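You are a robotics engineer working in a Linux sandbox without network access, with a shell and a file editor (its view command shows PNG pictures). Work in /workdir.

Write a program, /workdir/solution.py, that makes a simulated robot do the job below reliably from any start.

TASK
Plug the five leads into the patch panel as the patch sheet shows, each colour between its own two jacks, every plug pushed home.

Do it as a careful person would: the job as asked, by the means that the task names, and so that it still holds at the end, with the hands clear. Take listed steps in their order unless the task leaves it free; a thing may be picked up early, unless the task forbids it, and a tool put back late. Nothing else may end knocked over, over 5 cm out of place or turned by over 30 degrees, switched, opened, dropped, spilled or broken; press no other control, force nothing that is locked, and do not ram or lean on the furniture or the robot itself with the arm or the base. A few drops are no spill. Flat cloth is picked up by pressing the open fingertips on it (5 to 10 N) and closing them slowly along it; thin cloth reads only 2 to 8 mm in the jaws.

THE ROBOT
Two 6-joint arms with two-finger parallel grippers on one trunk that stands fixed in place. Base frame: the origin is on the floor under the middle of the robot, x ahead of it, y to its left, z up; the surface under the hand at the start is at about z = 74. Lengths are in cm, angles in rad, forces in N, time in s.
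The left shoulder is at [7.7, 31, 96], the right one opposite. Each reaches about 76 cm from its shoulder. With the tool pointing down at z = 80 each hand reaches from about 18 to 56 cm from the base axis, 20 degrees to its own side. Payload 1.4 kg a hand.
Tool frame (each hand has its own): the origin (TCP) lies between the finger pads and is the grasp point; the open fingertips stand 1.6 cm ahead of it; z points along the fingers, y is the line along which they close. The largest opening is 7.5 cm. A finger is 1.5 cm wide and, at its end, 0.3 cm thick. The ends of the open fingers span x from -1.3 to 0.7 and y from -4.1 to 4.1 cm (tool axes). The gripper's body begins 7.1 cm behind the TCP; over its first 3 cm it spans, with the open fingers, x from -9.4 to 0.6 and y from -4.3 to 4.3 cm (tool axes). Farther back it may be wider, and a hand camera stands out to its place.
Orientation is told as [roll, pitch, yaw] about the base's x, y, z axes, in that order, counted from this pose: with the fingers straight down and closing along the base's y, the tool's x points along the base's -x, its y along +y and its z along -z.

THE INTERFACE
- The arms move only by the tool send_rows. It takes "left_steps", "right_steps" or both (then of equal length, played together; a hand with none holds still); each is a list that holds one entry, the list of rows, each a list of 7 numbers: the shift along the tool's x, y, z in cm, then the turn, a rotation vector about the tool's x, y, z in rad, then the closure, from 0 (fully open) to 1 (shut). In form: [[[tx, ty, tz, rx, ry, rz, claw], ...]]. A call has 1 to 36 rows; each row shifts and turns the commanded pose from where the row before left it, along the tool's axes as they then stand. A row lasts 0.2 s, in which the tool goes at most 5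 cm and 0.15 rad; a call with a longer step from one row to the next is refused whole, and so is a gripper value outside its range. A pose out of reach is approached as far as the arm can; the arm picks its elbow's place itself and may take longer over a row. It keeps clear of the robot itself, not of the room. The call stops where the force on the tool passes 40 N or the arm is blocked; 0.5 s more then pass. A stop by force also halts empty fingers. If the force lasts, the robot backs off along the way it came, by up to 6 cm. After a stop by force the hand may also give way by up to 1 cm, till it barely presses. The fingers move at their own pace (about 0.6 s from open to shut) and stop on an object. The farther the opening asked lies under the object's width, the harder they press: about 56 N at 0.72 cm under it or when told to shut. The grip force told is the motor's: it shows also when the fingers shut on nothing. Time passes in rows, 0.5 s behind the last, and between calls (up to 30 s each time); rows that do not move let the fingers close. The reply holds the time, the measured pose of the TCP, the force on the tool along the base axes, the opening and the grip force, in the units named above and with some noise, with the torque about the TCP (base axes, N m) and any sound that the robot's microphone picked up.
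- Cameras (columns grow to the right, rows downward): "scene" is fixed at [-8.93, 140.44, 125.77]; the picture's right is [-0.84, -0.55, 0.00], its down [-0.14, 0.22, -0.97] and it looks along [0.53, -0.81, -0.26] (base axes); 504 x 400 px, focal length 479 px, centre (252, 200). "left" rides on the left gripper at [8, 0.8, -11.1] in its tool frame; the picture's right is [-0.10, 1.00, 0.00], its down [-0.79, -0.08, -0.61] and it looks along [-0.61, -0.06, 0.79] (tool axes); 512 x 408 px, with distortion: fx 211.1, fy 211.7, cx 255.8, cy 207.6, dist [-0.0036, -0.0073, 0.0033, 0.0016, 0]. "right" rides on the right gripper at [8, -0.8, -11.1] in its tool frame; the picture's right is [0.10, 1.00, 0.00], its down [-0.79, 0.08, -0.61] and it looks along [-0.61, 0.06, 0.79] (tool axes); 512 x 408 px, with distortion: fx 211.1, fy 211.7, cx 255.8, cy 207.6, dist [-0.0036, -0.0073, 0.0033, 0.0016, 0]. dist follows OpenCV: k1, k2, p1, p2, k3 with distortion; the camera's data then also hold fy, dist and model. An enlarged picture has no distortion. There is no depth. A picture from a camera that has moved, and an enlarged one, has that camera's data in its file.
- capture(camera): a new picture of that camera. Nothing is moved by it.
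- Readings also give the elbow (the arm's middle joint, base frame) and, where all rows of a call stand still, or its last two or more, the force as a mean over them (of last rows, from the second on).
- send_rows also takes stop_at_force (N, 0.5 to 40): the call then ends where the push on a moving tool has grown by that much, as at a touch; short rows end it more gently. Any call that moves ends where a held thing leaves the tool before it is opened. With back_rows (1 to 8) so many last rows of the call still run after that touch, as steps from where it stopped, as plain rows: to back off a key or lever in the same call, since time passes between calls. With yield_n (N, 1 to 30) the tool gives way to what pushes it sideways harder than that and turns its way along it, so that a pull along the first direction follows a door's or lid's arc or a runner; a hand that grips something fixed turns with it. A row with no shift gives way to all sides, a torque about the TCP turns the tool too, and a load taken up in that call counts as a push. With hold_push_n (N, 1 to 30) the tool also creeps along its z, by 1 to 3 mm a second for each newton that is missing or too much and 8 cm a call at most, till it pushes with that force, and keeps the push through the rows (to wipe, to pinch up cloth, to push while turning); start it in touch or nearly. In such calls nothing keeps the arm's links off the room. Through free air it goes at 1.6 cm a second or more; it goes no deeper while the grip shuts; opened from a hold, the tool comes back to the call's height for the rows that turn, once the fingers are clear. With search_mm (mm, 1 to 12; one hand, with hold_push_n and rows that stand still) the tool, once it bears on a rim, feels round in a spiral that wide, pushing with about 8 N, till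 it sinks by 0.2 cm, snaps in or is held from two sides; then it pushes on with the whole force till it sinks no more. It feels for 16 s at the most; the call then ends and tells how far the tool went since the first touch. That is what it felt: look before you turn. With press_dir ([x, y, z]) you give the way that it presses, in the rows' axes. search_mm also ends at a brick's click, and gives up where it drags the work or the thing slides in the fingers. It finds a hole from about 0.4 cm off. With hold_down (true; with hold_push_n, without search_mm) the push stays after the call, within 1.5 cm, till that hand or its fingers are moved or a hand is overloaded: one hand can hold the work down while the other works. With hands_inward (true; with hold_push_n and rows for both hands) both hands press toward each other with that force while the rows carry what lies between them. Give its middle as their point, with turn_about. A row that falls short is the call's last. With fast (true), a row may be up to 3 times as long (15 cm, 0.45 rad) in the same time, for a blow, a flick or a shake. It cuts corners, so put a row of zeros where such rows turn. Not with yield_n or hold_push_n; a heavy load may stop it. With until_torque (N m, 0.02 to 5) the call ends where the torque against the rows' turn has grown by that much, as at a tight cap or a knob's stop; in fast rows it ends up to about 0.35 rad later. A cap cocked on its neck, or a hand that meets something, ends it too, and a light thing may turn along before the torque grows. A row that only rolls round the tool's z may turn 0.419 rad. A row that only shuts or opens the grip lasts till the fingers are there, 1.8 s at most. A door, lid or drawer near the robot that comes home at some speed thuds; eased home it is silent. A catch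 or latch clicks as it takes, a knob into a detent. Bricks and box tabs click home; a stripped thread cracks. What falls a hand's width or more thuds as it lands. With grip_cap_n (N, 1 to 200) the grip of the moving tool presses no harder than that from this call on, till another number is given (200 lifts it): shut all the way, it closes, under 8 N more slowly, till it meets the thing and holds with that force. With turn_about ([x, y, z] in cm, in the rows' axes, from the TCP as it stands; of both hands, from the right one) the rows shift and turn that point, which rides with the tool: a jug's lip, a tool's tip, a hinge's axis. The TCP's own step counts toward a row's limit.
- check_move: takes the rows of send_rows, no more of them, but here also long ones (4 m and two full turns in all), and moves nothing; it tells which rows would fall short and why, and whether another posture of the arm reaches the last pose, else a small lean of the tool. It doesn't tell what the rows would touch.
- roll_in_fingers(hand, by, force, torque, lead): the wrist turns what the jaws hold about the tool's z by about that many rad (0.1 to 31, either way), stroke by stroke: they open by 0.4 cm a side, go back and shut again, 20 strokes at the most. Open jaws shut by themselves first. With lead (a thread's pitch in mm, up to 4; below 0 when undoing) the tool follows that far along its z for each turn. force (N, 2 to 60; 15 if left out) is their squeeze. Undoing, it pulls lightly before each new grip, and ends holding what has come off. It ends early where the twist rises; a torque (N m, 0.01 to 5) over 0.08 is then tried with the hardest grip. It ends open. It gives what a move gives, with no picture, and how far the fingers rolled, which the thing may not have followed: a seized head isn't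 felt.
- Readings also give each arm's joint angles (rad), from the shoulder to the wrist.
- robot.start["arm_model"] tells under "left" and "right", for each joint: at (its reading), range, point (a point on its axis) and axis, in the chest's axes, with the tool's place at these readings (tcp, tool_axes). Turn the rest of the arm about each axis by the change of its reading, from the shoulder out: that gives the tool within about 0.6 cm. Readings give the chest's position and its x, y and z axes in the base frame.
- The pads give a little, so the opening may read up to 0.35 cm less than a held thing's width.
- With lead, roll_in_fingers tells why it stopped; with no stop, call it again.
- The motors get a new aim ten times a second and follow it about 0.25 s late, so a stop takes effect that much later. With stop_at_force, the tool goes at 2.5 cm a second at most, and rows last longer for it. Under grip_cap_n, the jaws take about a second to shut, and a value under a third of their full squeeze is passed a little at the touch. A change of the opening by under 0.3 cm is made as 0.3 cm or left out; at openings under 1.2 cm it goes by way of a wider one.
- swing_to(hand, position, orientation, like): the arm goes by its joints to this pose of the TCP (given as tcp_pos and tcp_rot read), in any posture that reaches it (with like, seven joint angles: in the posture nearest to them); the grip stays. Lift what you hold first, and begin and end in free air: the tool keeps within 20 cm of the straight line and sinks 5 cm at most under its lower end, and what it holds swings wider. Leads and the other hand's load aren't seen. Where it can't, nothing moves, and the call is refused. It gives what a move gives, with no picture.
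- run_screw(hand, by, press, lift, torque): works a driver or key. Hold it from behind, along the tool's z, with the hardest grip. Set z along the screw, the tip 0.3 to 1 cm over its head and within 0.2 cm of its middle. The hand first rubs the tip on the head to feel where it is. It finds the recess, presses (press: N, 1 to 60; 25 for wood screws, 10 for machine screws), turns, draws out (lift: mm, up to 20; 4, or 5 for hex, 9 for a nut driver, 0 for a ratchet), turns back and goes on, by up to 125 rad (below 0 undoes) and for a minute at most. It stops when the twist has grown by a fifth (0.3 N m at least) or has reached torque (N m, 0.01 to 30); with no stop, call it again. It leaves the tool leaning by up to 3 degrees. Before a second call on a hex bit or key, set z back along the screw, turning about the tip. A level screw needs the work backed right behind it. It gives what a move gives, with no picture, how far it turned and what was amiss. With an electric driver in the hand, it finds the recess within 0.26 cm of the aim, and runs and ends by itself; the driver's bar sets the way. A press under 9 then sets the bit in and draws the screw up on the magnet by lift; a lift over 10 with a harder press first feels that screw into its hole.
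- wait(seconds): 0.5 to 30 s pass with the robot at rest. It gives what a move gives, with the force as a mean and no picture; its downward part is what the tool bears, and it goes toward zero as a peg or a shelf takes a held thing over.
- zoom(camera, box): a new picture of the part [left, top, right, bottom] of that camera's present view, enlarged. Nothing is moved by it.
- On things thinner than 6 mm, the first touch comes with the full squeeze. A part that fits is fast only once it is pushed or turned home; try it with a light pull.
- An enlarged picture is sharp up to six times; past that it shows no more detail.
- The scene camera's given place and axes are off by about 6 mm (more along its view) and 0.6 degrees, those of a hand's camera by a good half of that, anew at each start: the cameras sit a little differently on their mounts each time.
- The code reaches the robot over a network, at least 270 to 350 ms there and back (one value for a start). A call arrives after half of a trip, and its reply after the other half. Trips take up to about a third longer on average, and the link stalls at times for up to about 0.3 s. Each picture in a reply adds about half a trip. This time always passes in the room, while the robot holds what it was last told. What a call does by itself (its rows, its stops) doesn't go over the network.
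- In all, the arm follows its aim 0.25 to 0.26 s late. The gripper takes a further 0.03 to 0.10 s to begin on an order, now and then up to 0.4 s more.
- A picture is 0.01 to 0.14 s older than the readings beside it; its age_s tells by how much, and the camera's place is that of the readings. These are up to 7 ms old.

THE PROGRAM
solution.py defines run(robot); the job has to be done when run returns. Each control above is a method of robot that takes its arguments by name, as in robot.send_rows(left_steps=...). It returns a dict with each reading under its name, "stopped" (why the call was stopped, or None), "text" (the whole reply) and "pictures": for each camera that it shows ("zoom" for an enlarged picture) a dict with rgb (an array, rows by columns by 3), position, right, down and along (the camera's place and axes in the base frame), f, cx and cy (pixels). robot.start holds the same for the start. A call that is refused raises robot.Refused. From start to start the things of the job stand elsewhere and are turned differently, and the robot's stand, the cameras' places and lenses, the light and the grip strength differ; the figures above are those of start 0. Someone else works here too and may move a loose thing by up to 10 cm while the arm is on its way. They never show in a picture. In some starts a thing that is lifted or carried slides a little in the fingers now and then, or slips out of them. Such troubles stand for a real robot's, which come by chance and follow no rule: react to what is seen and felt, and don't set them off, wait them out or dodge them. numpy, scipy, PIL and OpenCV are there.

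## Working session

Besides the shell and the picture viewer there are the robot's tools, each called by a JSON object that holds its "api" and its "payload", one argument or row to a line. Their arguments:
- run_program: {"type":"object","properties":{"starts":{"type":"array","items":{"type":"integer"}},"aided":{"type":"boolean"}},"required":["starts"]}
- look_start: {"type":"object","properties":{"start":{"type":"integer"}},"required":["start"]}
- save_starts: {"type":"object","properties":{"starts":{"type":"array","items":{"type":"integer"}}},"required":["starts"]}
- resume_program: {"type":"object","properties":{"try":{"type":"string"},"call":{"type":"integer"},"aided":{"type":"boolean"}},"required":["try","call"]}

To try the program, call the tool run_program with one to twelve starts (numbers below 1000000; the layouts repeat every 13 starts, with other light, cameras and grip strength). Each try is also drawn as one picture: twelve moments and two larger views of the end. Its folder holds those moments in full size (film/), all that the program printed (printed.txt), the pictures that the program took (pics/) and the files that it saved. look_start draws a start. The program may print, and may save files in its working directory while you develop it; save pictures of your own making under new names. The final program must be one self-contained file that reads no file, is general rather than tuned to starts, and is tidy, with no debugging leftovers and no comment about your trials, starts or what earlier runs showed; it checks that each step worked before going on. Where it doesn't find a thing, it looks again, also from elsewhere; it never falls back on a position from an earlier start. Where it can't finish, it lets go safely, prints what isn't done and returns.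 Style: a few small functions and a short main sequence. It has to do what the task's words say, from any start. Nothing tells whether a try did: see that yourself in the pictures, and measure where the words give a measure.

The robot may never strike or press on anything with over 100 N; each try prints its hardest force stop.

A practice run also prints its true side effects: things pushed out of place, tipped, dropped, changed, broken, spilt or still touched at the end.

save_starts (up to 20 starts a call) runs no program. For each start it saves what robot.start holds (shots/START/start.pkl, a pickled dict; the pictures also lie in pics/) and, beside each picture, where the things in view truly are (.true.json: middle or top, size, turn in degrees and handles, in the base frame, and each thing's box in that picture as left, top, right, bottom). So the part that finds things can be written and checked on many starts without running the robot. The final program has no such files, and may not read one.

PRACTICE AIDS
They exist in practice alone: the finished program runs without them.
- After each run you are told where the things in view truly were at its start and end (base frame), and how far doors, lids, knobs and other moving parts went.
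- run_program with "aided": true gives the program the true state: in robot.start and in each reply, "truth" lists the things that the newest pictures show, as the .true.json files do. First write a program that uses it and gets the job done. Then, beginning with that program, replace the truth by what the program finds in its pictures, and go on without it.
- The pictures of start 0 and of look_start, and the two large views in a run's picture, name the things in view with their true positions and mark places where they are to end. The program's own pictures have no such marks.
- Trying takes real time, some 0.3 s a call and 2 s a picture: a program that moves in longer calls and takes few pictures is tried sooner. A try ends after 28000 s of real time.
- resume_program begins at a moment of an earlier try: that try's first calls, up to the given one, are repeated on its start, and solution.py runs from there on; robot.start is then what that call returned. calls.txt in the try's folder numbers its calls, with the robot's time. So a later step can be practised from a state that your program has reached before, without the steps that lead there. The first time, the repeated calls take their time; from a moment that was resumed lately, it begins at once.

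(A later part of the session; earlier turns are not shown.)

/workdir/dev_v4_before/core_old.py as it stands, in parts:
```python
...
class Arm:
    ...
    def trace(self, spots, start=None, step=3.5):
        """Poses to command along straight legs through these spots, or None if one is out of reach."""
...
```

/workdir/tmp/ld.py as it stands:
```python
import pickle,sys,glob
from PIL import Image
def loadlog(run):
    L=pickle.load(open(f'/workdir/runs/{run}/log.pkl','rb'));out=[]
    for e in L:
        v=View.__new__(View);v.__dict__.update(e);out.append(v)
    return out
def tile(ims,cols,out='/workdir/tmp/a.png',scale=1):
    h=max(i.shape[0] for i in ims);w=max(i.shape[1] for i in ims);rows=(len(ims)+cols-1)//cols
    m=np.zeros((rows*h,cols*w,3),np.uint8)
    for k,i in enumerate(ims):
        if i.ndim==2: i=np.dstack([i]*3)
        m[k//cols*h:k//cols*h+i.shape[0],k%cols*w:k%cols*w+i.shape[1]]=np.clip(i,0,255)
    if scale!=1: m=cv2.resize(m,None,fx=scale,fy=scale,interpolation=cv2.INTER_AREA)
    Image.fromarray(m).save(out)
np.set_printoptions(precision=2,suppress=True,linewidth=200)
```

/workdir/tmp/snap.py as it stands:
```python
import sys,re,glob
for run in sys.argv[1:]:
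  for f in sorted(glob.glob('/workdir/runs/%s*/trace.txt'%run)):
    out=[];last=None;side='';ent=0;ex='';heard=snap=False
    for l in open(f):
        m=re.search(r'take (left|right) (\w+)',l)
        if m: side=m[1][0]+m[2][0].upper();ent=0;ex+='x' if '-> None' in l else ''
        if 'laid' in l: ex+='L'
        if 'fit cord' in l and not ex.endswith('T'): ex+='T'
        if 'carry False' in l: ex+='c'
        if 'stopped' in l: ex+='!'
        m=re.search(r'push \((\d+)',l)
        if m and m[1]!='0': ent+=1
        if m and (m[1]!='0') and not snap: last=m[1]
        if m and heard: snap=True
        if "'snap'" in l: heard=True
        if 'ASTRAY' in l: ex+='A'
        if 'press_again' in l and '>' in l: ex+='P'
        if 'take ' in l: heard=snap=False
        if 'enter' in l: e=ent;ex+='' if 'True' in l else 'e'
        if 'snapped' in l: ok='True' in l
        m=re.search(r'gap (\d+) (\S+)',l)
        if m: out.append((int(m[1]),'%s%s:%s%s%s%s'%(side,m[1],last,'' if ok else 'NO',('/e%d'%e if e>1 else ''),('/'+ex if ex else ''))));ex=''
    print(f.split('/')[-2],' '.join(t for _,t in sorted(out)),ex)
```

View /workdir/runs/028_start35/film.png

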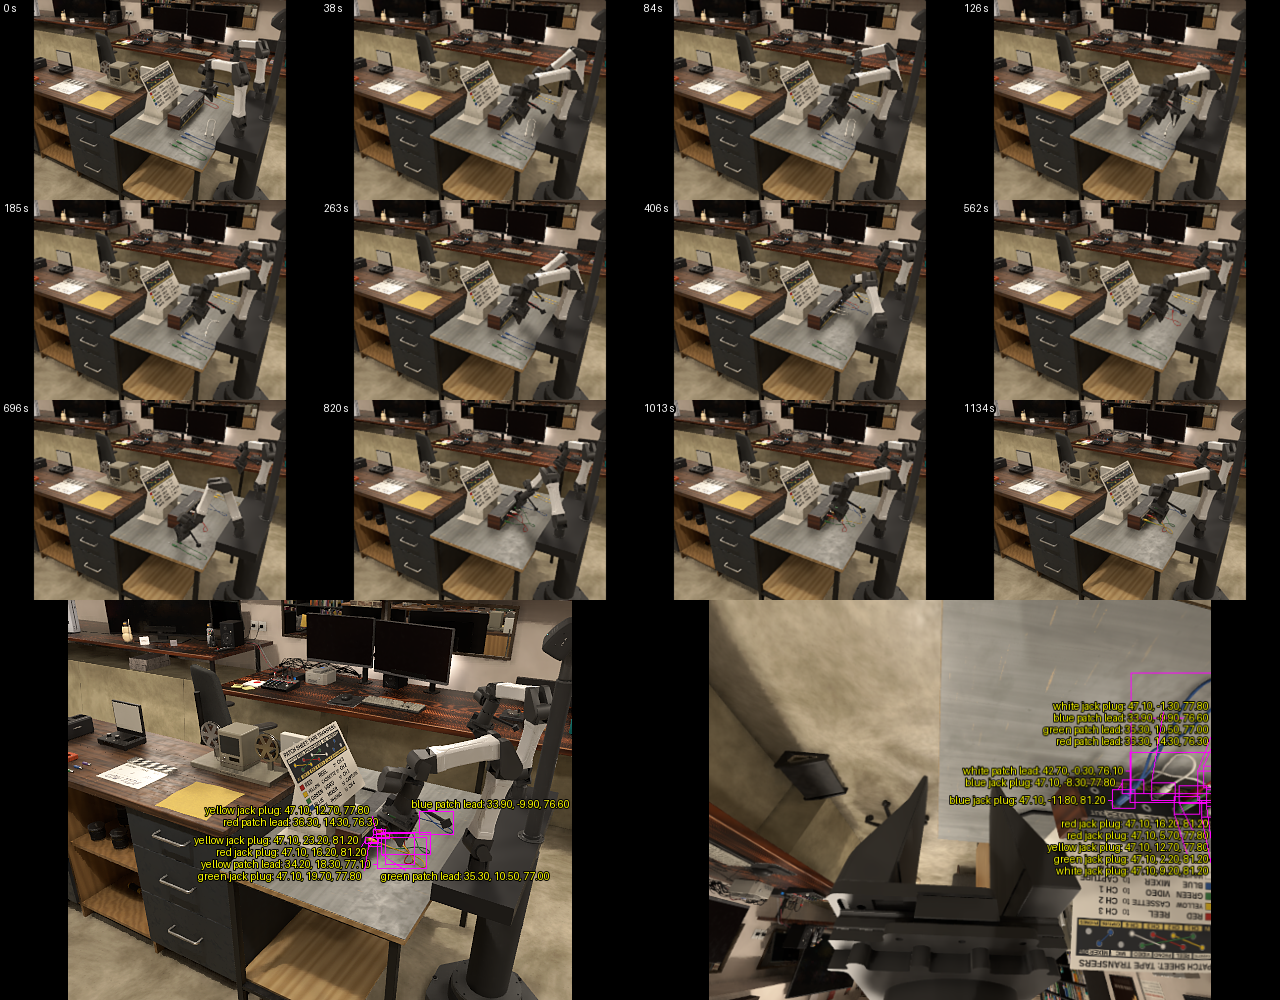

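```bash
cd /workdir && grep -n "connect (, yellow" -A75 runs/028_start35/trace.txt | cut -c1-230 | sed -n 1,80p
```

```text
249:  833 > connect (, yellow)
250-  840     wide #101 right yellow 10 [ 37.88 -27.75  94.42]
251-  840      verify yellow #102 <41.6 -41.6 74.7 y-14 r-2> q0.99
252-  840      verify yellow #103 <42.8 -36.9 74.7 y-14 r-3> q0.99
253-  840   plans 4 of ways l0.70:0:0.00 l0.70:7:0.00 r0.70:0:0.60 r0.70:7:0.00 l0.55:0:0.00 -> ('right', 7, 0.0)
254-  847      fit take yellow #104 <42.6 -37.2 74.7 y-14 r-3> q0.99 d [-0.15 -0.29 -0.  ] [-0.    0.01  0.  ]
255-  850      fit take yellow #105 <42.5 -37.2 74.7 y-14 r-3> q0.93 d [-0.1  -0.03 -0.  ] [ 0.   -0.01  0.  ]
256-  858      steps -0.11,0.02,-0.11 | 0.03,-0.13,-0.01 | 0.03,-0.07,0.02 | -0.15,0.07,-0.03 | 0.13,-0.01,0.00 | -0.07,0.04,0.00
257-  858    take right yellow <42.8 -36.9 74.7 y-14 r-3> pitch,yaw [-0.7  0. ] -> [-0.12 -0.   -0.02] 1.36
258-  878    carry True T[35.76 12.79 78.41  0.   -0.7  -0.01] 1.36 dev 0.4 0.5 0.5 0.6 0.4 0.4 0.4 0.5 0.5 0.6 0.7 0.4 0.4
259-  882      ring #106 [ 0.   -0.23  0.16] q0.79
260-  882      fit aim yellow #106 <38.6 12.4 77.0 y0 r3> q0.88 d [-0.03 -0.06  0.11] [ 0.   -0.07  0.01]
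261-  882      fit aim yellow #106 <38.6 12.4 77.0 y1 r4> q0.87 d [-0.02 -0.06  0.1 ] [ 0.   -0.07  0.01]
262-  882      fit aim yellow #106 <38.9 12.4 76.9 y1 r6> q0.86 d [ 0.27 -0.04 -0.05] [-0.    0.1   0.01]
263-  892      push (4, 0, 0) True [-2.8  -0.04 -0.06] [-0.5  0.5  0.3] [-5.8, -2.5, -0.2] 1.36 dev 2.9
264-  898      push (6, 0.1, 0) True [-2.68  0.   -0.39] [0.3 1.7 0.4] [-7.5, -2.6, 0.6] 1.36 dev 4.3
265-  904      push (4, 0, 0.8) True [-2.76  0.04 -0.56] [-1.4  1.9  0.4] [-6.8, -4.3, -0.8] 1.36 dev 3.3
266-  911      push (8, 0.1, 0) True [-2.62 -0.12 -0.51] [0.5 1.7 0.2] [-9.3, -2.8, -1.8] 1.36 dev 5.7
267-  917      push (11, 0.1, 0) True [-2.51 -0.21 -0.45] [0.2 2.1 0.3] [-12.7, -4.7, -1.5] 1.36 dev 7.7
268-  918      push (0,) True [-2.92  0.02 -0.46] [0.1 2.5 0.8] [-3.0, -2.0, -0.1] 1.36 dev 0.8
269-  921      steps -0.21,0.14,0.02 | -0.28,-0.30,-0.39 | 0.29,0.18,0.23 | -0.01,0.02,-0.09 | -0.15,-0.15,-0.04 | 0.13,0.11,0.13 | -0.10,-0.05,-0.06 | -0.06,0.13,0.02 | -0.58,0.01,-0.06
270-  921    enter False
271-  924      ring #107 [ 0.   -0.04  0.14] q0.78
272-  924      fit aim yellow #107 <36.5 12.6 77.3 y0 r6> q0.88 d [-0.12 -0.09  0.2 ] [-0.   -0.11 -0.  ]
273-  924      fit aim yellow #107 <36.5 12.6 77.4 y-0 r5> q0.90 d [-0.2  -0.09  0.22] [-0.   -0.11 -0.01]
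274-  924      fit aim yellow #107 <36.8 12.6 77.3 y-0 r7> q0.88 d [ 0.13 -0.08  0.1 ] [ 0.    0.06 -0.01]
275-  935      push (4, 0, 0) True [-2.81 -0.04 -0.09] [-0.5  0.6  0.6] [-5.1, 0.2, -0.1] 1.36 dev 2.9
276-  941      push (6, 0.1, 0) True [-2.72 -0.07 -0.44] [0.6 1.6 0.8] [-7.1, -3.0, -0.2] 1.36 dev 4.4
277-  947      push (4, 0, 0.8) True [-2.79 -0.02 -0.54] [-1.3  1.7  0.8] [-6.0, -4.1, -0.6] 1.36 dev 3.2
278-  954      push (8, 0.1, 0) True [-2.64 -0.2  -0.53] [0.5 1.7 0.8] [-8.2, -3.1, 0.3] 1.36 dev 5.7
279-  960      push (11, 0.1, 0) True [-2.55 -0.26 -0.45] [0.1 1.7 0.7] [-9.0, -0.3, -0.3] 1.36 dev 7.8
280-  961      push (0,) True [-2.98 -0.01 -0.4 ] [-0.4  2.2  1. ] [-2.3, -2.4, 0.3] 1.36 dev 0.8
281-  964      steps -0.14,-0.05,-0.07 | -0.71,-0.17,-0.16 | -0.11,0.87,1.14 | -0.02,-0.12,-0.17 | -0.20,-0.05,-0.15 | 0.03,-0.03,0.10 | 0.09,0.11,0.07 | -0.08,0.02,-0.04 | -0.63,0.01,-0.10
282-  964    enter False
283-  967      ring #108 [ 0.   -0.2   0.21] q0.76
284-  967      fit aim yellow #108 <39.2 12.7 77.6 y-0 r-2> q0.97 d [-0.01 -0.08 -0.08] [-0.    0.03  0.  ]
285-  967      fit aim yellow #108 <39.1 12.7 77.6 y0 r-3> q0.97 d [-0.14 -0.09 -0.04] [-0.    0.04  0.01]
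286-  967      fit aim yellow #108 <39.4 12.7 77.5 y-0 r-1> q0.98 d [ 0.15 -0.07 -0.17] [-0.    0.22  0.  ]
287-  978      push (4, 0, 0) True [-1.85 -0.08  0.03] [ 0.7 -0.1 -0.2] [-3.6, 0.6, -0.1] 1.36 dev 2.3
288-  978      steps -0.47,-0.13,-0.32 | -0.16,0.02,0.33 | -0.12,0.21,0.23 | 0.11,0.15,0.36 | 0.09,-0.05,0.35 | 0.21,0.13,0.13 | -0.12,0.07,0.03 | -0.03,-0.18,-0.06 | -0.07,-0.02,0.00
289-  978    enter True
290-  984      push (10,) True [-0.67 -0.2   0.19] [ 1.4 -0.2 -0.5] [-10.0, -3.5, 0.4] 1.36 dev 5.5
291-  990    ! right push {'heard': 'snap'} [45.23 12.3  78.92  0.03 -0.74 -0.04]
292-  990      push (14,) True [ 0.5  -0.29  0.26] [ 1.1 -0.4 -0.7] [-14.0, -3.9, 0.3] 1.36 dev 8.2
293-  997      push (18,) True [ 0.67 -0.45  0.31] [ 1.1 -0.3 -0.6] [-18.9, -4.4, 0.5] 1.36 dev 10.9
294-  998      push (0,) True [-0.04  0.07  0.17] [0.8 0.7 0.3] [-2.4, -2.5, 1.2] 1.36 dev 0.4
295-  998    snapped True 
296- 1004      seen #109 yellow -0.16
297- 1004    gap 7 -0.16
298- 1008     wide #110 right yellow 5 [ 37.82 -27.9   94.78]
299- 1008      verify yellow #111 <32.5 -18.4 74.8 y-66 r-5> q0.99
300- 1008   plans 3 of ways l0.70:0:0.00 r0.70:0:0.60 l0.55:0:0.00 -> ('left', 0, 0.0)
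301- 1019      fit take yellow #112 <32.9 -18.8 74.7 y-67 r0> q0.99 d [0.62 0.19 0.  ] [-0.   -0.09 -0.01]
302- 1022      fit take yellow #113 <33.2 -18.9 74.7 y-66 r2> q0.99 d [0.12 0.24 0.  ] [ 0.   -0.02  0.01]
303- 1030      steps -0.21,0.15,-0.11 | -0.02,-0.05,0.03 | 0.01,0.00,0.17 | 0.05,0.13,-0.18 | 0.01,0.13,-0.16 | 0.01,0.09,0.32
304- 1030    take left yellow <32.5 -18.4 74.8 y-66 r-5> pitch,yaw [-0.55  0.  ] -> [0.14 0.   0.36] 1.36
305- 1046    carry True T[36.22 23.28 82.26  0.   -0.55 -0.01] 1.36 dev 1.6 0.2 0.4 0.4 0.5 0.5 0.5 0.6 0.6 0.6
306- 1049      ring #114 [ 0.    0.12 -0.11] q0.84
307- 1049      fit aim yellow #114 <39.3 23.2 80.9 y-1 r1> q0.92 d [ 0.04 -0.02  0.2 ] [ 0.   -0.01  0.  ]
308- 1049      fit aim yellow #114 <39.3 23.2 81.0 y-0 r1> q0.92 d [ 0.   -0.02  0.22] [ 0.   -0.01  0.  ]
309- 1049      fit aim yellow #114 <39.7 23.2 80.8 y-0 r3> q0.93 d [ 0.42 -0.03 -0.07] [-0.    0.15  0.  ]
310- 1060      push (4, 0, 0) True [-2.5   0.12  0.06] [0.3 0.5 0. ] [-7.3, -0.9, 2.7] 1.36 dev 3.9
311- 1066      push (6, 0.1, 0) True [-1.05  0.05  0.16] [ 0.4 -1.9  0.2] [-1.8, -1.1, -0.9] 1.36 dev 4.6
312- 1066      steps -0.51,0.08,-0.29 | 0.29,-0.01,0.09 | 0.11,0.02,0.00 | -0.05,-0.02,-0.13 | 0.02,-0.01,0.07 | -0.18,0.02,-0.19 | 0.16,-0.12,0.07 | -0.10,0.03,-0.00 | -0.30,0.09,0.06
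313- 1066    enter True
314- 1072      push (10,) True [-0.29  0.1   0.25] [ 0.7 -0.4 -0.1] [-10.6, -1.0, 2.8] 1.36 dev 8.5
315- 1078      push (14,) True [0.4  0.13 0.24] [ 0.6 -0.5 -0. ] [-12.6, -1.6, 2.6] 1.36 dev 12.0
316- 1084    ! left push {'heard': 'snap'} [46.   23.48 82.27  0.01 -0.56 -0.01]
317- 1084      push (18,) True [0.83 0.14 0.33] [ 0.3 -1.4 -0. ] [-16.8, -1.6, 1.1] 1.36 dev 15.1
318- 1090      push (21,) True [0.91 0.14 0.35] [ 0.6 -1.9  0. ] [-18.4, -2.0, 2.2] 1.36 dev 17.6
319- 1093      push (0,) True [0.33 0.08 0.06] [-0.3 -0.6 -0.3] [0.1, -0.9, -0.6] 1.36 dev 0.3
320- 1093    snapped True 
321- 1098      seen #115 yellow -0.05
322- 1098    gap 0 -0.05
323- 1098 < connect None
324- 1105      seen #116 blue -0.00
```

```bash
cd /workdir && cat tmp/show.py; python3 tmp/show.py -c3 -s0.9 028_start35 106 107 108
```

```text
"""usage: show.py run n n n ...   draws logged views with fits -> tmp/a.png"""
import sys,pickle
sys.path.insert(0,'/workdir')
exec(open('/workdir/dev/core.py').read()+open('/workdir/dev/see.py').read())
exec(open('/workdir/tmp/ld.py').read())
def views(run):
    L=loadlog(run)
    class A: pass
    for v in L:
        v.rgb=cv2.imdecode(v.jpg,1);v.arm=A();v.arm.grey=v.grey;v.arm.side=v.side
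    return L
def draw(v,im,plug,col):
    eye=apply(np.linalg.inv(plug),v.pose[:3,3])
    p=outline(np.zeros((1,5)),eye,0,True)[0]
    for u in v.project(apply(plug,np.r_[p[0],[[5,0,0]]])): cv2.circle(im,(int(round(u[0])),int(round(u[1]))),2,col,-1)
if __name__=='__main__':
    a=sys.argv[1:];sc=1;cols=3
    while a[0][0]=='-':
        if a[0][1]=='s': sc=float(a[0][2:])
        if a[0][1]=='c': cols=int(a[0][2:])
        a=a[1:]
    cache={};ims=[]
    for t in a:
        if not t.isdigit(): run=t;L=cache.setdefault(run,views(run));continue
        v=L[int(t)];im=v.rgb.copy()
        if hasattr(v,'fit'): draw(v,im,v.fit,(255,0,255))
        if hasattr(v,'jack'):
            an=np.linspace(0,6.28,24)
            for u in v.project(apply(v.jack,v.shift+np.c_[0*an,np.sin(an),np.cos(an)])): cv2.circle(im,(int(round(u[0])),int(round(u[1]))),1,(0,255,255),-1)
        cv2.putText(im,'#%s %s %s q%.2f'%(t,v.side,v.tag,getattr(v,'q',0)),(3,14),0,.5,(0,255,255),1);ims.append(im)
    tile(ims,min(cols,len(ims)),scale=sc)
```

View /workdir/tmp/a.png

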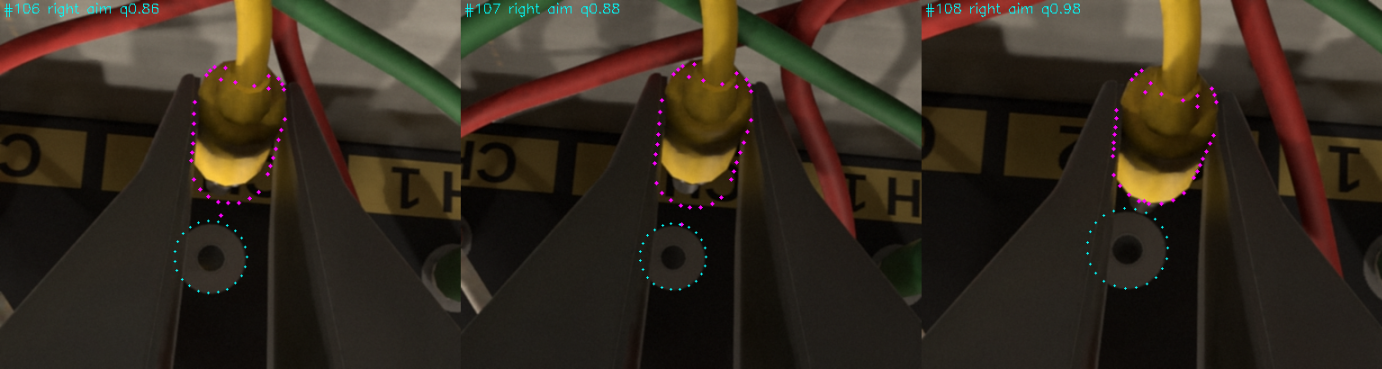

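```bash
cd /workdir && for r in 024 027; do python3 tmp/snap.py $r; done; echo; grep -n "connect (, red" -A45 runs/028_start35/trace.txt | grep -v "push\|fit aim\|ring" | cut -c1-200 | head -40
```

```text
024_start15 lY0:18 lR1:14 rW2:14 lG3:18 lB5:14 lG6:14/e2 lY7:14/L rR8:18 rW9:14 lB10:18/e2 
024_start16 lY0:14/e2 lR1:14/e2 rW2:14 lG3:14 lB5:18 lG6:14/e2 rY7:14/e2 rR8:14/e4 rW9:14/L lB10:14 
024_start18 lY0:10/e2/eeeL lR1:14/e2 rW2:14 lG3:18 lB5:14/e2 lG6:14/e2 lY7:18 rR8:14/e4 rW9:18/e2/e lB10:14/e2 
024_start20 lY0:18/e2 lR1:14/e2 rW2:18 lG3:14/e2 lB5:18 lG6:18/e12/ee rY7:14/e2 rR8:10/e2 lW9:14/e2 lB10:14 
024_start23 lY0:14/e2 lR1:14 rW2:18 lG3:18 lB5:14 lG6:14/e4 rY7:14/e2 rR8:18/e2 rW9:14 lB10:14 
024_start24 lY0:10/e2 lR1:14/e2 lW2:14/x lG3:14 lB5:18/xxx lG6:21/e2 rY7:14 rR8:14/e2 lW9:14/TLxe rW9:10NO/e3/! lB10:14/e5/e 
027_start26 lY0:14/e2 rR1:18 rW2:14 lG3:18/e2 rB5:14/e2 lG6:21/e2 rY7:18/e2 rR8:14/e2 rW9:18/e2 lB10:14 
027_start27 lY0:10/e2 rR1:14/e6/e rW2:14 lG3:14 lB5:14 lG6:14/e2 rY7:14/e6/e rR8:14/e2 lW9:14/e2/eeAL lB10:14 
027_start28 lY0:18/e2 lR1:14 rW2:14 lG3:18/e2 lB5:14 lG6:18/e2 lY7:10/e2/L rR8:14 rW9:14 lB10:10/e2 
027_start29 lR1:14/e2 rW2:14 lG3:14 lB5:14 lG6:14/e2 rR8:14/e2 lW9:14/e6/e lB10:14 PAPP!
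027_start30 lY0:14 lR1:14 rW2:21 lG3:14 lB5:14 lG6:14 rY7:14 rR8:14/e2 rW9:14 lB10:14 
027_start31 lY0:14/e2 lR1:10/e2 rW2:14 lG3:14 lB5:14 lG6:14/e2 rY7:14 rR8:14/e14/ee rW9:14/e2 lB10:18/e2 
027_start32 lY0:10/e2 lR1:10/e2 lW2:14/xxxTL lG3:14 lB5:14/e2 lG6:14/e2 lY7:14/L rR8:18 rW9:14 lB10:14 
027_start33 lY0:14 lR1:14 rW2:14 lG3:18/e2 lB5:18 lG6:18/e5 rY7:14/e2 rR8:18/e4 lW9:14 lB10:14 

130:  419 > connect (, red)
131-  427     wide #66 right red 8 [ 45.85 -33.93  93.02]
132-  427      verify red #67 <54.4 -29.6 74.7 y-20 r-4> q0.99
133-  427      verify red #68 <56.2 -25.2 74.7 y-19 r-5> q0.99
134-  427   plans 3 of ways l0.70:1:0.00 l0.70:8:0.00 r0.70:1:0.15 r0.70:8:0.00 l0.55:1:0.00 r0.55:1:0.30 -> ('right', 8, 0.0)
135-  432      fit take red #69 <54.3 -29.5 74.7 y-22 r-5> q0.99 d [-0.1   0.04 -0.  ] [ 0.    0.01 -0.03]
136-  436      fit take red #70 <54.2 -29.5 74.7 y-22 r-4> q0.91 d [-0.15 -0.02 -0.01] [ 0.   -0.01  0.  ]
137-  443      steps 0.12,-0.11,0.07 | -0.09,0.02,-0.05 | 0.18,-0.01,0.13 | -0.17,-0.02,-0.17 | -0.26,-0.03,-0.15 | 0.27,0.03,0.23
138-  443    take right red <54.4 -29.6 74.7 y-20 r-4> pitch,yaw [-0.7  0. ] -> [0.14 0.   0.1 ] 1.36
139-  462    carry True T[35.96  5.79 78.53  0.   -0.7  -0.01] 1.36 dev 0.8 0.1 0.3 0.3 0.7 0.4 0.4 0.4 0.5 0.6 0.6 0.7
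146-  483      steps -0.40,0.02,-0.03 | -0.01,0.09,0.07 | -0.07,0.17,-0.19 | -0.21,0.00,-0.06 | 0.04,-0.15,0.22 | 0.23,0.02,0.13 | -0.03,0.09,-0.01 | -0.07,0.08,0.02 | -0.58,-0.09,0.01
147-  483    enter True
153-  503    snapped True 
154-  508      seen #72 red -0.09
155-  508    gap 8 -0.09
156-  513     wide #73 right red 0 [ 45.98 -33.9   92.67]
157-  515     wide #74 right red 12 [ 38.15 -27.83  94.3 ]
158-  515      verify red #75 <35.4 -11.1 74.8 y-71 r-1> q0.92
159-  515   plans 2 of ways l0.70:1:0.00 r0.70:1:0.15 l0.55:1:0.00 r0.55:1:0.30 -> ('left', 1, 0.0)
160-  526      fit take red #76 <35.8 -11.4 74.8 y-71 r-0> q0.96 d [ 0.45  0.26 -0.  ] [-0.   -0.01 -0.  ]
161-  530      fit take red #77 <36.0 -11.4 74.7 y-71 r1> q0.94 d [ 0.06  0.1  -0.  ] [ 0.   -0.02  0.  ]
162-  542      steps -0.22,0.10,0.02 | 0.11,-0.01,0.09 | 0.05,0.05,-0.02 | 0.19,-0.22,0.35 | 0.51,-0.45,0.70 | 0.75,-0.67,1.21
163-  542    take left red <35.4 -11.1 74.8 y-71 r-1> pitch,yaw [-0.7  0. ] -> None 2.26
164-  551     wide #78 right red 11 [35.2  -2.11 94.91]
165-  551      verify red #79 <36.1 -10.5 74.7 y-72 r0> q0.89
166-  551   crossed #78 red <36.1 -10.5 74.7 y-72 r0>
167-  551   plans 0 of ways l0.70:1:0.00 r0.70:1:0.15 l0.55:1:0.00 r0.55:1:0.30 -> None
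168-  551   free_cord #78 red ((<34.5 -5.7 74.8 y-72 r0>, 5.00), (<34.1 -4.3 74.8 y-72 r0>, 6.50), (<33.6 -2.8 74.8 y-72 r0>, 8.00), (<33.2 -1.4 74.8 y-72 r0>, 9.50), (<32.7 0.0 74.8 y-67 r0>, 11.00),
169-  567      fit cord red #80 <34.5 -5.7 74.8 y-72 r0> q1.00 d [ 0. -0.  0.] [0. 0. 0.]
170-  570      fit cord red #81 <34.6 -5.7 74.8 y-72 r0> q1.00 d [0.  0.1 0. ] [0. 0. 0.]
171-  578      steps -0.18,0.07,-0.02 | -0.00,0.06,-0.08 | -0.05,-0.00,0.06 | -0.07,0.04,-0.05 | 0.02,0.04,0.11 | 0.04,0.00,0.48
172-  578    take left red <34.5 -5.7 74.8 y-72 r0> pitch,yaw [-0.7  0. ] -> [0.04 0.   0.19] 0.2
173-  588    carry True T[ 30.56 -14.31  77.87  -0.    -0.7   -1.21] 0.2 dev 1.1 0.2 0.5 0.6 0.8 0.3
174-  594    laid (<32.7 -19.9 74.8 y-69 r0>, <36.1 -10.5 74.8 y-72 r0>) (<32.9 -20.1 77.1 y-69 r0>)
175-  602     wide #82 right red 12 [ 28.36 -27.7   90.5 ]
```

```bash
cd /workdir && grep -n "connect (, yellow" -A95 runs/028_start36/trace.txt | grep -v "push\|fit aim\|ring\|steps" | cut -c1-200 | head -60
```

```text
234:  787 > connect (, yellow)
235-  795     wide #91 right yellow 8 [ 45.75 -34.27  92.84]
236-  795      verify yellow #92 <46.8 -37.0 74.7 y29 r-1> q0.99
237-  795      verify yellow #93 <49.1 -41.1 74.7 y29 r-1> q0.99
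238-  795   plans 4 of ways l0.70:0:0.00 l0.70:7:0.00 r0.70:0:0.45 r0.70:7:0.00 l0.55:0:0.00 -> ('right', 7, 0.0)
239-  800      fit take yellow #94 <46.8 -37.2 74.7 y29 r-3> q0.99 d [-0.12 -0.24 -0.  ] [-0.    0.04  0.01]
240-  804      fit take yellow #95 <46.7 -37.4 74.7 y29 r-2> q0.95 d [-0.13 -0.09 -0.01] [-0.   -0.02 -0.  ]
242-  812    take right yellow <46.8 -37.0 74.7 y29 r-1> pitch,yaw [-0.7  0. ] -> [0.08 0.   0.08] 1.36
243-  833    carry True T[35.34 12.66 78.51  0.   -0.7  -0.01] 1.36 dev 0.2 0.4 0.2 0.2 0.3 0.3 0.4 0.5 0.5 0.6 0.6 0.7 0.6
255-  877    enter False
263-  898    enter True
269-  919    snapped True 
270-  924      seen #98 yellow -0.06
271-  924    gap 7 -0.06
272-  929     wide #99 right yellow 0 [ 45.96 -34.08  92.74]
273-  931     wide #100 right yellow 5 [ 38.13 -28.05  94.49]
274-  931      verify yellow #101 <34.7 -14.8 74.8 y-65 r-3> q0.98
275-  931   plans 3 of ways l0.70:0:0.00 r0.70:0:0.45 l0.55:0:0.00 -> ('left', 0, 0.0)
276-  942      fit take yellow #102 <35.1 -15.1 74.7 y-66 r-1> q0.85 d [0.49 0.28 0.  ] [-0.   -0.04 -0.03]
277-  945      fit take yellow #103 <35.3 -14.9 74.7 y-66 r4> q0.68 d [-0.11  0.29 -0.  ] [ 0.   -0.08  0.01]
279-  954    take left yellow <34.7 -14.8 74.8 y-65 r-3> pitch,yaw [-0.7  0. ] -> [0.73 0.   0.84] 1.33
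280-  957    carry False T[36.06 23.15 82.67  0.   -0.7  -0.01] 1.33 dev 2.5
281-  963    carry True T[ 34.52 -14.51  78.45  -0.    -0.7   -1.13] 1.33 dev 2.2 0.6 0.9 0.1
282-  969    laid (<34.7 -14.8 74.8 y-65 r0>) (<34.7 -14.7 76.7 y-65 r-0>)
283-  978     wide #104 right yellow 10 [40.19 -9.97 91.37]
284-  978      verify yellow #105 <33.9 -14.0 74.8 y-70 r-2> q0.99
285-  978   plans 0 of ways l0.70:0:0.00 r0.70:0:0.45 l0.55:0:0.00 -> None
286-  978   free_cord #104 yellow ((<31.2 -6.5 74.8 y-70 r0>, 8.00), (<30.5 -5.1 74.8 y-70 r0>, 9.50), (<29.8 -3.8 74.8 y-64 r0>, 11.00), (<29.0 -2.5 74.8 y-64 r0>, 12.50))
287-  994      fit cord yellow #106 <31.4 -6.4 74.8 y-70 r0> q1.00 d [0.  0.2 0. ] [ 0.  0. -0.]
288-  998      fit cord yellow #107 <31.5 -6.4 74.8 y-70 r0> q1.00 d [-0.   0.1  0. ] [ 0.  0. -0.]
290- 1006    take left yellow <31.2 -6.5 74.8 y-70 r0> pitch,yaw [-0.7  0. ] -> [0.28 0.   0.07] 0.09
291- 1018    carry True T[ 28.97 -11.86  77.75  -0.    -0.7   -1.21] 0.09 dev 0.7 0.2 0.3 0.4 0.5 0.7 0.1 0.2
292- 1025    laid (<32.1 -20.1 74.8 y-69 r0>, <34.0 -14.0 74.8 y-70 r0>) (<32.3 -20.2 77.0 y-69 r1>)
293- 1033     wide #108 right yellow 12 [ 28.01 -28.36  89.95]
294- 1033      verify yellow #109 <30.5 -18.1 74.8 y-77 r-10> q0.98
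295- 1033   plans 2 of ways l0.70:0:0.00 r0.70:0:0.45 l0.55:0:0.00 -> ('left', 0, 0.0)
296- 1044      fit take yellow #110 <31.3 -18.8 74.7 y-77 r-5> q0.99 d [0.82 0.64 0.  ] [-0.   -0.07 -0.01]
297- 1048      fit take yellow #111 <31.5 -19.0 74.7 y-77 r-3> q0.95 d [0.28 0.07 0.  ] [ 0.   -0.03  0.01]
299- 1056    take left yellow <30.5 -18.1 74.8 y-77 r-10> pitch,yaw [-0.7  0. ] -> [-0.16 -0.    0.18] 1.36
300- 1072    carry True T[35.16 23.16 82.01  0.   -0.7  -0.01] 1.36 dev 1.3 0.2 0.6 0.5 0.5 0.6 1.0 0.8 0.8 0.7
307- 1087    enter True
314- 1114    snapped True 
315- 1119      seen #113 yellow -0.06
316- 1119    gap 0 -0.06
317- 1119 < connect None
318- 1126      seen #114 blue -0.06
319- 1126    final 5 -0.06
320- 1128      seen #115 blue 0.05
321- 1128    final 10 0.05
322- 1130      seen #116 white -0.00
323- 1130    final 9 -0.00
324- 1140      seen #117 green -0.07
325- 1140    final 3 -0.07
326- 1142      seen #118 red -0.07
327- 1142    final 8 -0.07
328- 1144      seen #119 white 0.02
329- 1144    final 2 0.02
```

```bash
cd /workdir && cat > tmp/miss.py <<'EOF'
"""usage: miss.py prefix...  lists the aim pictures before failed entries"""
import sys,glob,re
out=[]
for p in sys.argv[1:]:
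    for d in sorted(glob.glob('/workdir/runs/%s_start*'%p)):
        last=None;ns=[]
        for l in open(d+'/trace.txt'):
            m=re.search(r'fit aim \w+ #(\d+)',l)
            if m: last=m.group(1)
            if 'enter False' in l: ns.append(last)
        if ns: out+=[d.split('/')[-1]]+ns
print(' '.join(out))
EOF
python3 tmp/miss.py 024 027 028; python3 tmp/show.py -c5 -s0.65 $(python3 tmp/miss.py 024 027 028)
```

```text
024_start18 56 91 92 93 024_start20 74 75 024_start24 92 225 027_start27 40 41 80 88 027_start29 74 027_start31 61 62 028_start35 106 107 028_start36 96
```

View /workdir/tmp/a.png

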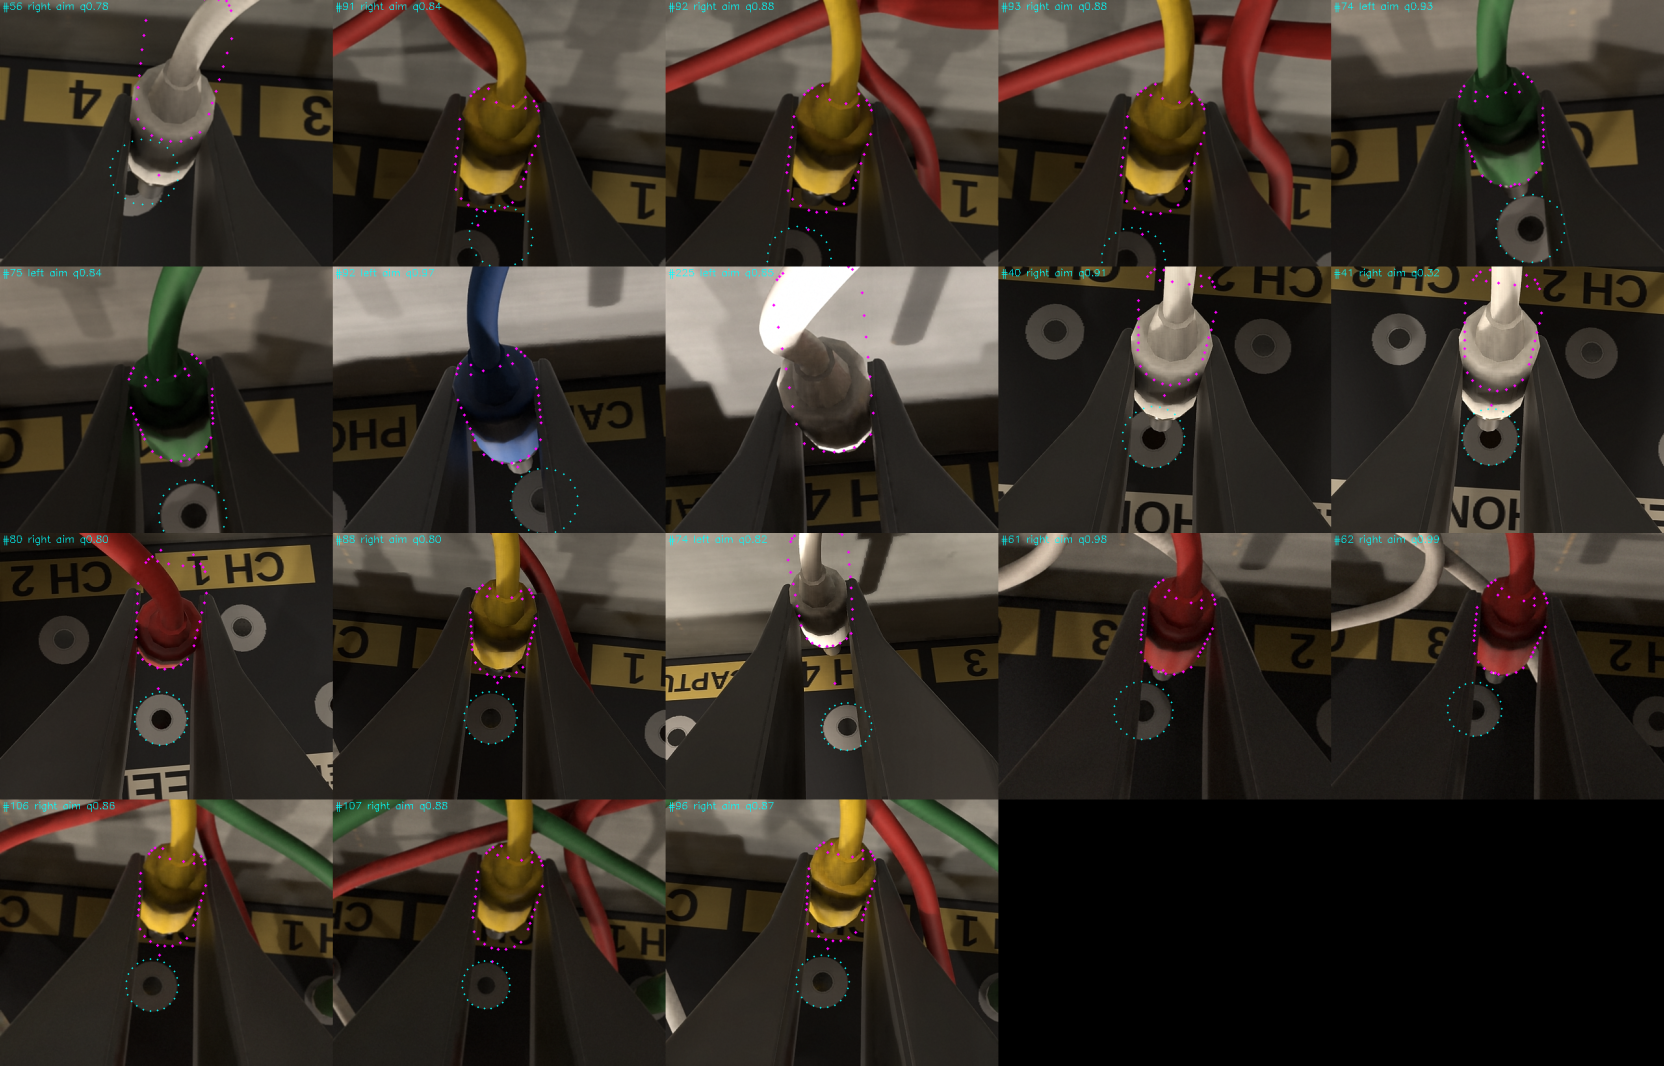

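```bash
cd /workdir && grep -n "ring #40 " -B4 -A52 runs/027_start27/trace.txt | cut -c1-190
```

```text
32-  114      fit take white #39 <30.2 20.9 74.7 y123 r3> q0.94 d [ 0.   -0.05  0.  ] [-0.   -0.03 -0.01]
33-  122      steps -0.24,-0.17,-0.52 | 0.07,0.33,0.16 | -0.05,0.15,0.11 | -0.06,0.09,0.29 | -0.10,-0.09,-0.54 | -0.03,-0.04,0.37
34-  122    take right white <29.8 20.4 74.7 y122 r-1> pitch,yaw [-0.7  0. ] -> [0.05 0.   0.45] 1.31
35-  132    carry True T[35.71  9.54 82.28  0.   -0.7  -0.01] 1.31 dev 1.0 0.2 0.5 0.9 0.3
36:  136      ring #40 [ 0.   -0.16  0.04] q0.88
37-  136      fit aim white #40 <38.9 9.6 80.6 y-1 r-0> q0.60 d [-0.12  0.03 -0.32] [-0.    0.01  0.  ]
38-  136      fit aim white #40 <38.8 9.6 80.5 y-1 r-0> q0.88 d [-0.18  0.03 -0.42] [-0.    0.01  0.  ]
39-  136      fit aim white #40 <38.9 9.6 80.4 y-1 r2> q0.91 d [-0.2   0.04 -0.46] [-0.    0.16  0.  ]
40-  136      steps -0.43,-0.03,-0.36 | 0.27,0.03,0.26
41-  136    enter False
42-  141      ring #41 [ 0.   -0.18  0.06] q0.97
43-  141      fit aim white #41 <37.2 9.3 80.8 y-1 r-1> q0.88 d [-0.11  0.03 -0.41] [-0.    0.03  0.  ]
44-  141      fit aim white #41 <36.9 9.3 80.9 y-1 r0> q0.88 d [-0.4   0.06 -0.35] [ 0.  0. -0.]
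45-  141      fit aim white #41 <37.2 9.3 80.8 y-1 r5> q0.32 d [-0.15  0.02 -0.4 ] [-0.    0.12  0.  ]
46-  152      push (4, 0, 0) True [-2.27 -0.25 -0.13] [-0.7  0.2  0.2] [-5.9, -2.3, -0.8] 1.31 dev 2.9
47-  158      push (6, 0.1, 0) True [-2.16 -0.3  -0.53] [-0.2  1.7  0.7] [-7.6, -2.5, -0.6] 1.31 dev 4.3
48-  164      push (4, 0, 0.8) True [-2.23 -0.29 -0.66] [-2.2  1.9  0.7] [-5.8, -4.5, -0.5] 1.31 dev 3.3
49-  170      push (8, 0.1, 0) True [-2.09 -0.4  -0.6 ] [0.1 1.7 0.5] [-9.1, -2.9, -1.3] 1.31 dev 5.5
50-  176      push (11, 0.1, 0) True [-1.94 -0.53 -0.78] [-0.1  2.1  0.4] [-12.0, -2.8, -0.9] 1.33 dev 7.4
51-  178      push (0,) True [-2.31 -0.25 -0.79] [-0.5  2.5  1.3] [-1.7, -2.2, -0.2] 1.33 dev 1.1
52-  180      steps -0.45,0.00,0.05 | 0.06,-0.28,0.56 | -0.25,0.13,0.11 | 0.29,0.32,0.25 | -0.20,-0.04,-0.01 | 0.06,0.02,0.00 | -0.01,-0.01,0.11 | -0.04,0.00,0.03 | -0.10,-0.07,-0.19
53-  180    enter False
54-  184      ring #42 [ 0.   -0.18  0.05] q0.55
55-  184      fit aim white #42 <39.1 9.8 80.2 y-1 r-3> q0.91 d [-0.14  0.09 -0.45] [-0.    0.04  0.  ]
56-  184      fit aim white #42 <39.0 9.7 80.3 y-0 r-7> q0.91 d [-0.24  0.03 -0.34] [-0.    0.12  0.01]
57-  184      fit aim white #42 <39.2 9.7 80.9 y-0 r13> q0.86 d [-0.01 -0.01  0.24] [ 0.   -0.03  0.01]
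58-  195      push (4, 0, 0) True [-2.09 -0.19  0.13] [-0.8  0.2  0.4] [-7.4, -1.7, 1.1] 1.33 dev 2.8
59-  201      push (6, 0.1, 0) True [-1.85 -0.15 -0.48] [0.1 1.5 0.5] [-6.6, -1.8, -1.5] 1.33 dev 4.3
60-  201      steps 0.12,0.06,0.47 | 0.09,0.17,0.07 | -0.17,0.05,-0.70 | -0.19,-0.06,-0.58 | -0.11,-0.51,-0.24 | 0.15,0.26,0.91 | -0.06,-0.01,0.51 | 0.12,0.18,0.01 | -0.05,0.07,0.02
61-  201    enter True
62-  207      push (10,) True [-1.23 -0.53 -0.61] [-0.3  1.   0. ] [-9.4, -3.7, -2.3] 1.33 dev 6.5
63-  213      push (14,) True [ 1.66 -1.16  0.61] [ 0.6 -3.2 -2.7] [-10.7, -2.5, -0.2] 1.35 dev 6.6
64-  215      push (0,) True [0.59 0.13 0.47] [ 0.4 -0.3 -0.2] [-1.1, -2.0, 0.1] 1.35 dev 0.5
65-  215    snapped False ASTRAY
66-  227    carry True T[35.7   8.29 78.13 -0.   -0.7  -0.01] 1.35 dev 0.2 0.5 0.6 1.5
67-  234    laid (<36.7 8.3 74.8 y-0 r0>, <29.8 20.4 74.8 y122 r0>) (<37.5 9.4 78.4 y-1 r2>)
68-  243     wide #43 left white 10 [35.05 10.52 93.91]
69-  243      verify white #44 <34.7 17.3 74.7 y78 r-0> q0.99
70-  243      verify white #45 <40.3 5.5 74.7 y-72 r0> q0.99
71-  243   plans 6 of ways l0.70:9:0.00 l0.70:2:0.00 r0.70:9:0.00 r0.70:2:0.00 l0.55:2:0.00 r0.55:2:0.00 -> ('left', 9, 0.0)
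72-  250      fit take white #46 <40.7 5.7 74.7 y-72 r-1> q0.87 d [-0.1   0.43 -0.  ] [ 0.    0.03 -0.  ]
73-  254      fit take white #47 <40.6 5.7 74.7 y-73 r-1> q0.90 d [-0.01 -0.02 -0.  ] [-0.   -0.02 -0.  ]
74-  262      steps -0.30,0.01,-0.23 | -0.05,0.09,-0.04 | 0.03,0.05,0.22 | -0.08,0.10,-0.17 | 0.09,-0.09,0.11 | -0.08,0.05,0.08
75-  262    take left white <40.3 5.5 74.7 y-72 r0> pitch,yaw [-0.7  0. ] -> [-0.12 -0.    0.03] 1.35
76-  272    carry True T[35.45 -0.96 78.45  0.   -0.7  -0.01] 1.35 dev 0.5 0.5 0.4 0.2 0.4 0.4
77-  276      ring #48 [0.   0.13 0.01] q0.96
78-  276      fit aim white #48 <38.5 -0.7 77.2 y-0 r-1> q0.81 d [-0.05  0.    0.01] [ 0.    0.03 -0.  ]
79-  276      fit aim white #48 <38.3 -0.7 77.2 y-0 r-2> q0.81 d [-0.21  0.    0.05] [ 0.    0.04 -0.01]
80-  276      fit aim white #48 <38.0 -0.7 76.5 y0 r11> q-0.56 d [-0.65 -0.04 -0.55] [-0.    0.01  0.01]
81-  287      push (4, 0, 0) True [-1.98  0.    0.08] [-0.3 -0.1  0.3] [-3.3, 0.2, -0.6] 1.35 dev 2.6
82-  293      push (6, 0.1, 0) True [-1.45  0.03  0.07] [ 1.  -0.5  0.3] [-5.6, -1.1, 1.5] 1.35 dev 3.8
83-  293      steps -0.37,0.14,-0.22 | -0.01,0.24,-0.12 | -0.14,-0.01,-0.16 | 0.04,-0.14,-0.04 | 0.01,0.17,-0.07 | 0.16,-0.03,0.12 | 0.05,-0.03,0.05 | -0.08,-0.08,0.09 | -0.05,-0.03,0.01
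84-  293    enter True
85-  299      push (10,) True [-0.61  0.05  0.19] [ 0.9 -0.6  0.4] [-7.9, -1.7, 1.3] 1.35 dev 6.2
86-  305    ! left push {'heard': 'snap'} [44.96 -0.86 78.66  0.02 -0.75 -0.01]
87-  305      push (14,) True [0.5  0.08 0.27] [ 0.7 -1.1  0.5] [-12.2, -1.7, 1.7] 1.35 dev 8.8
88-  311      push (18,) True [0.63 0.09 0.35] [ 1.3 -1.   0.6] [-16.9, -2.2, 1.8] 1.35 dev 11.6
```

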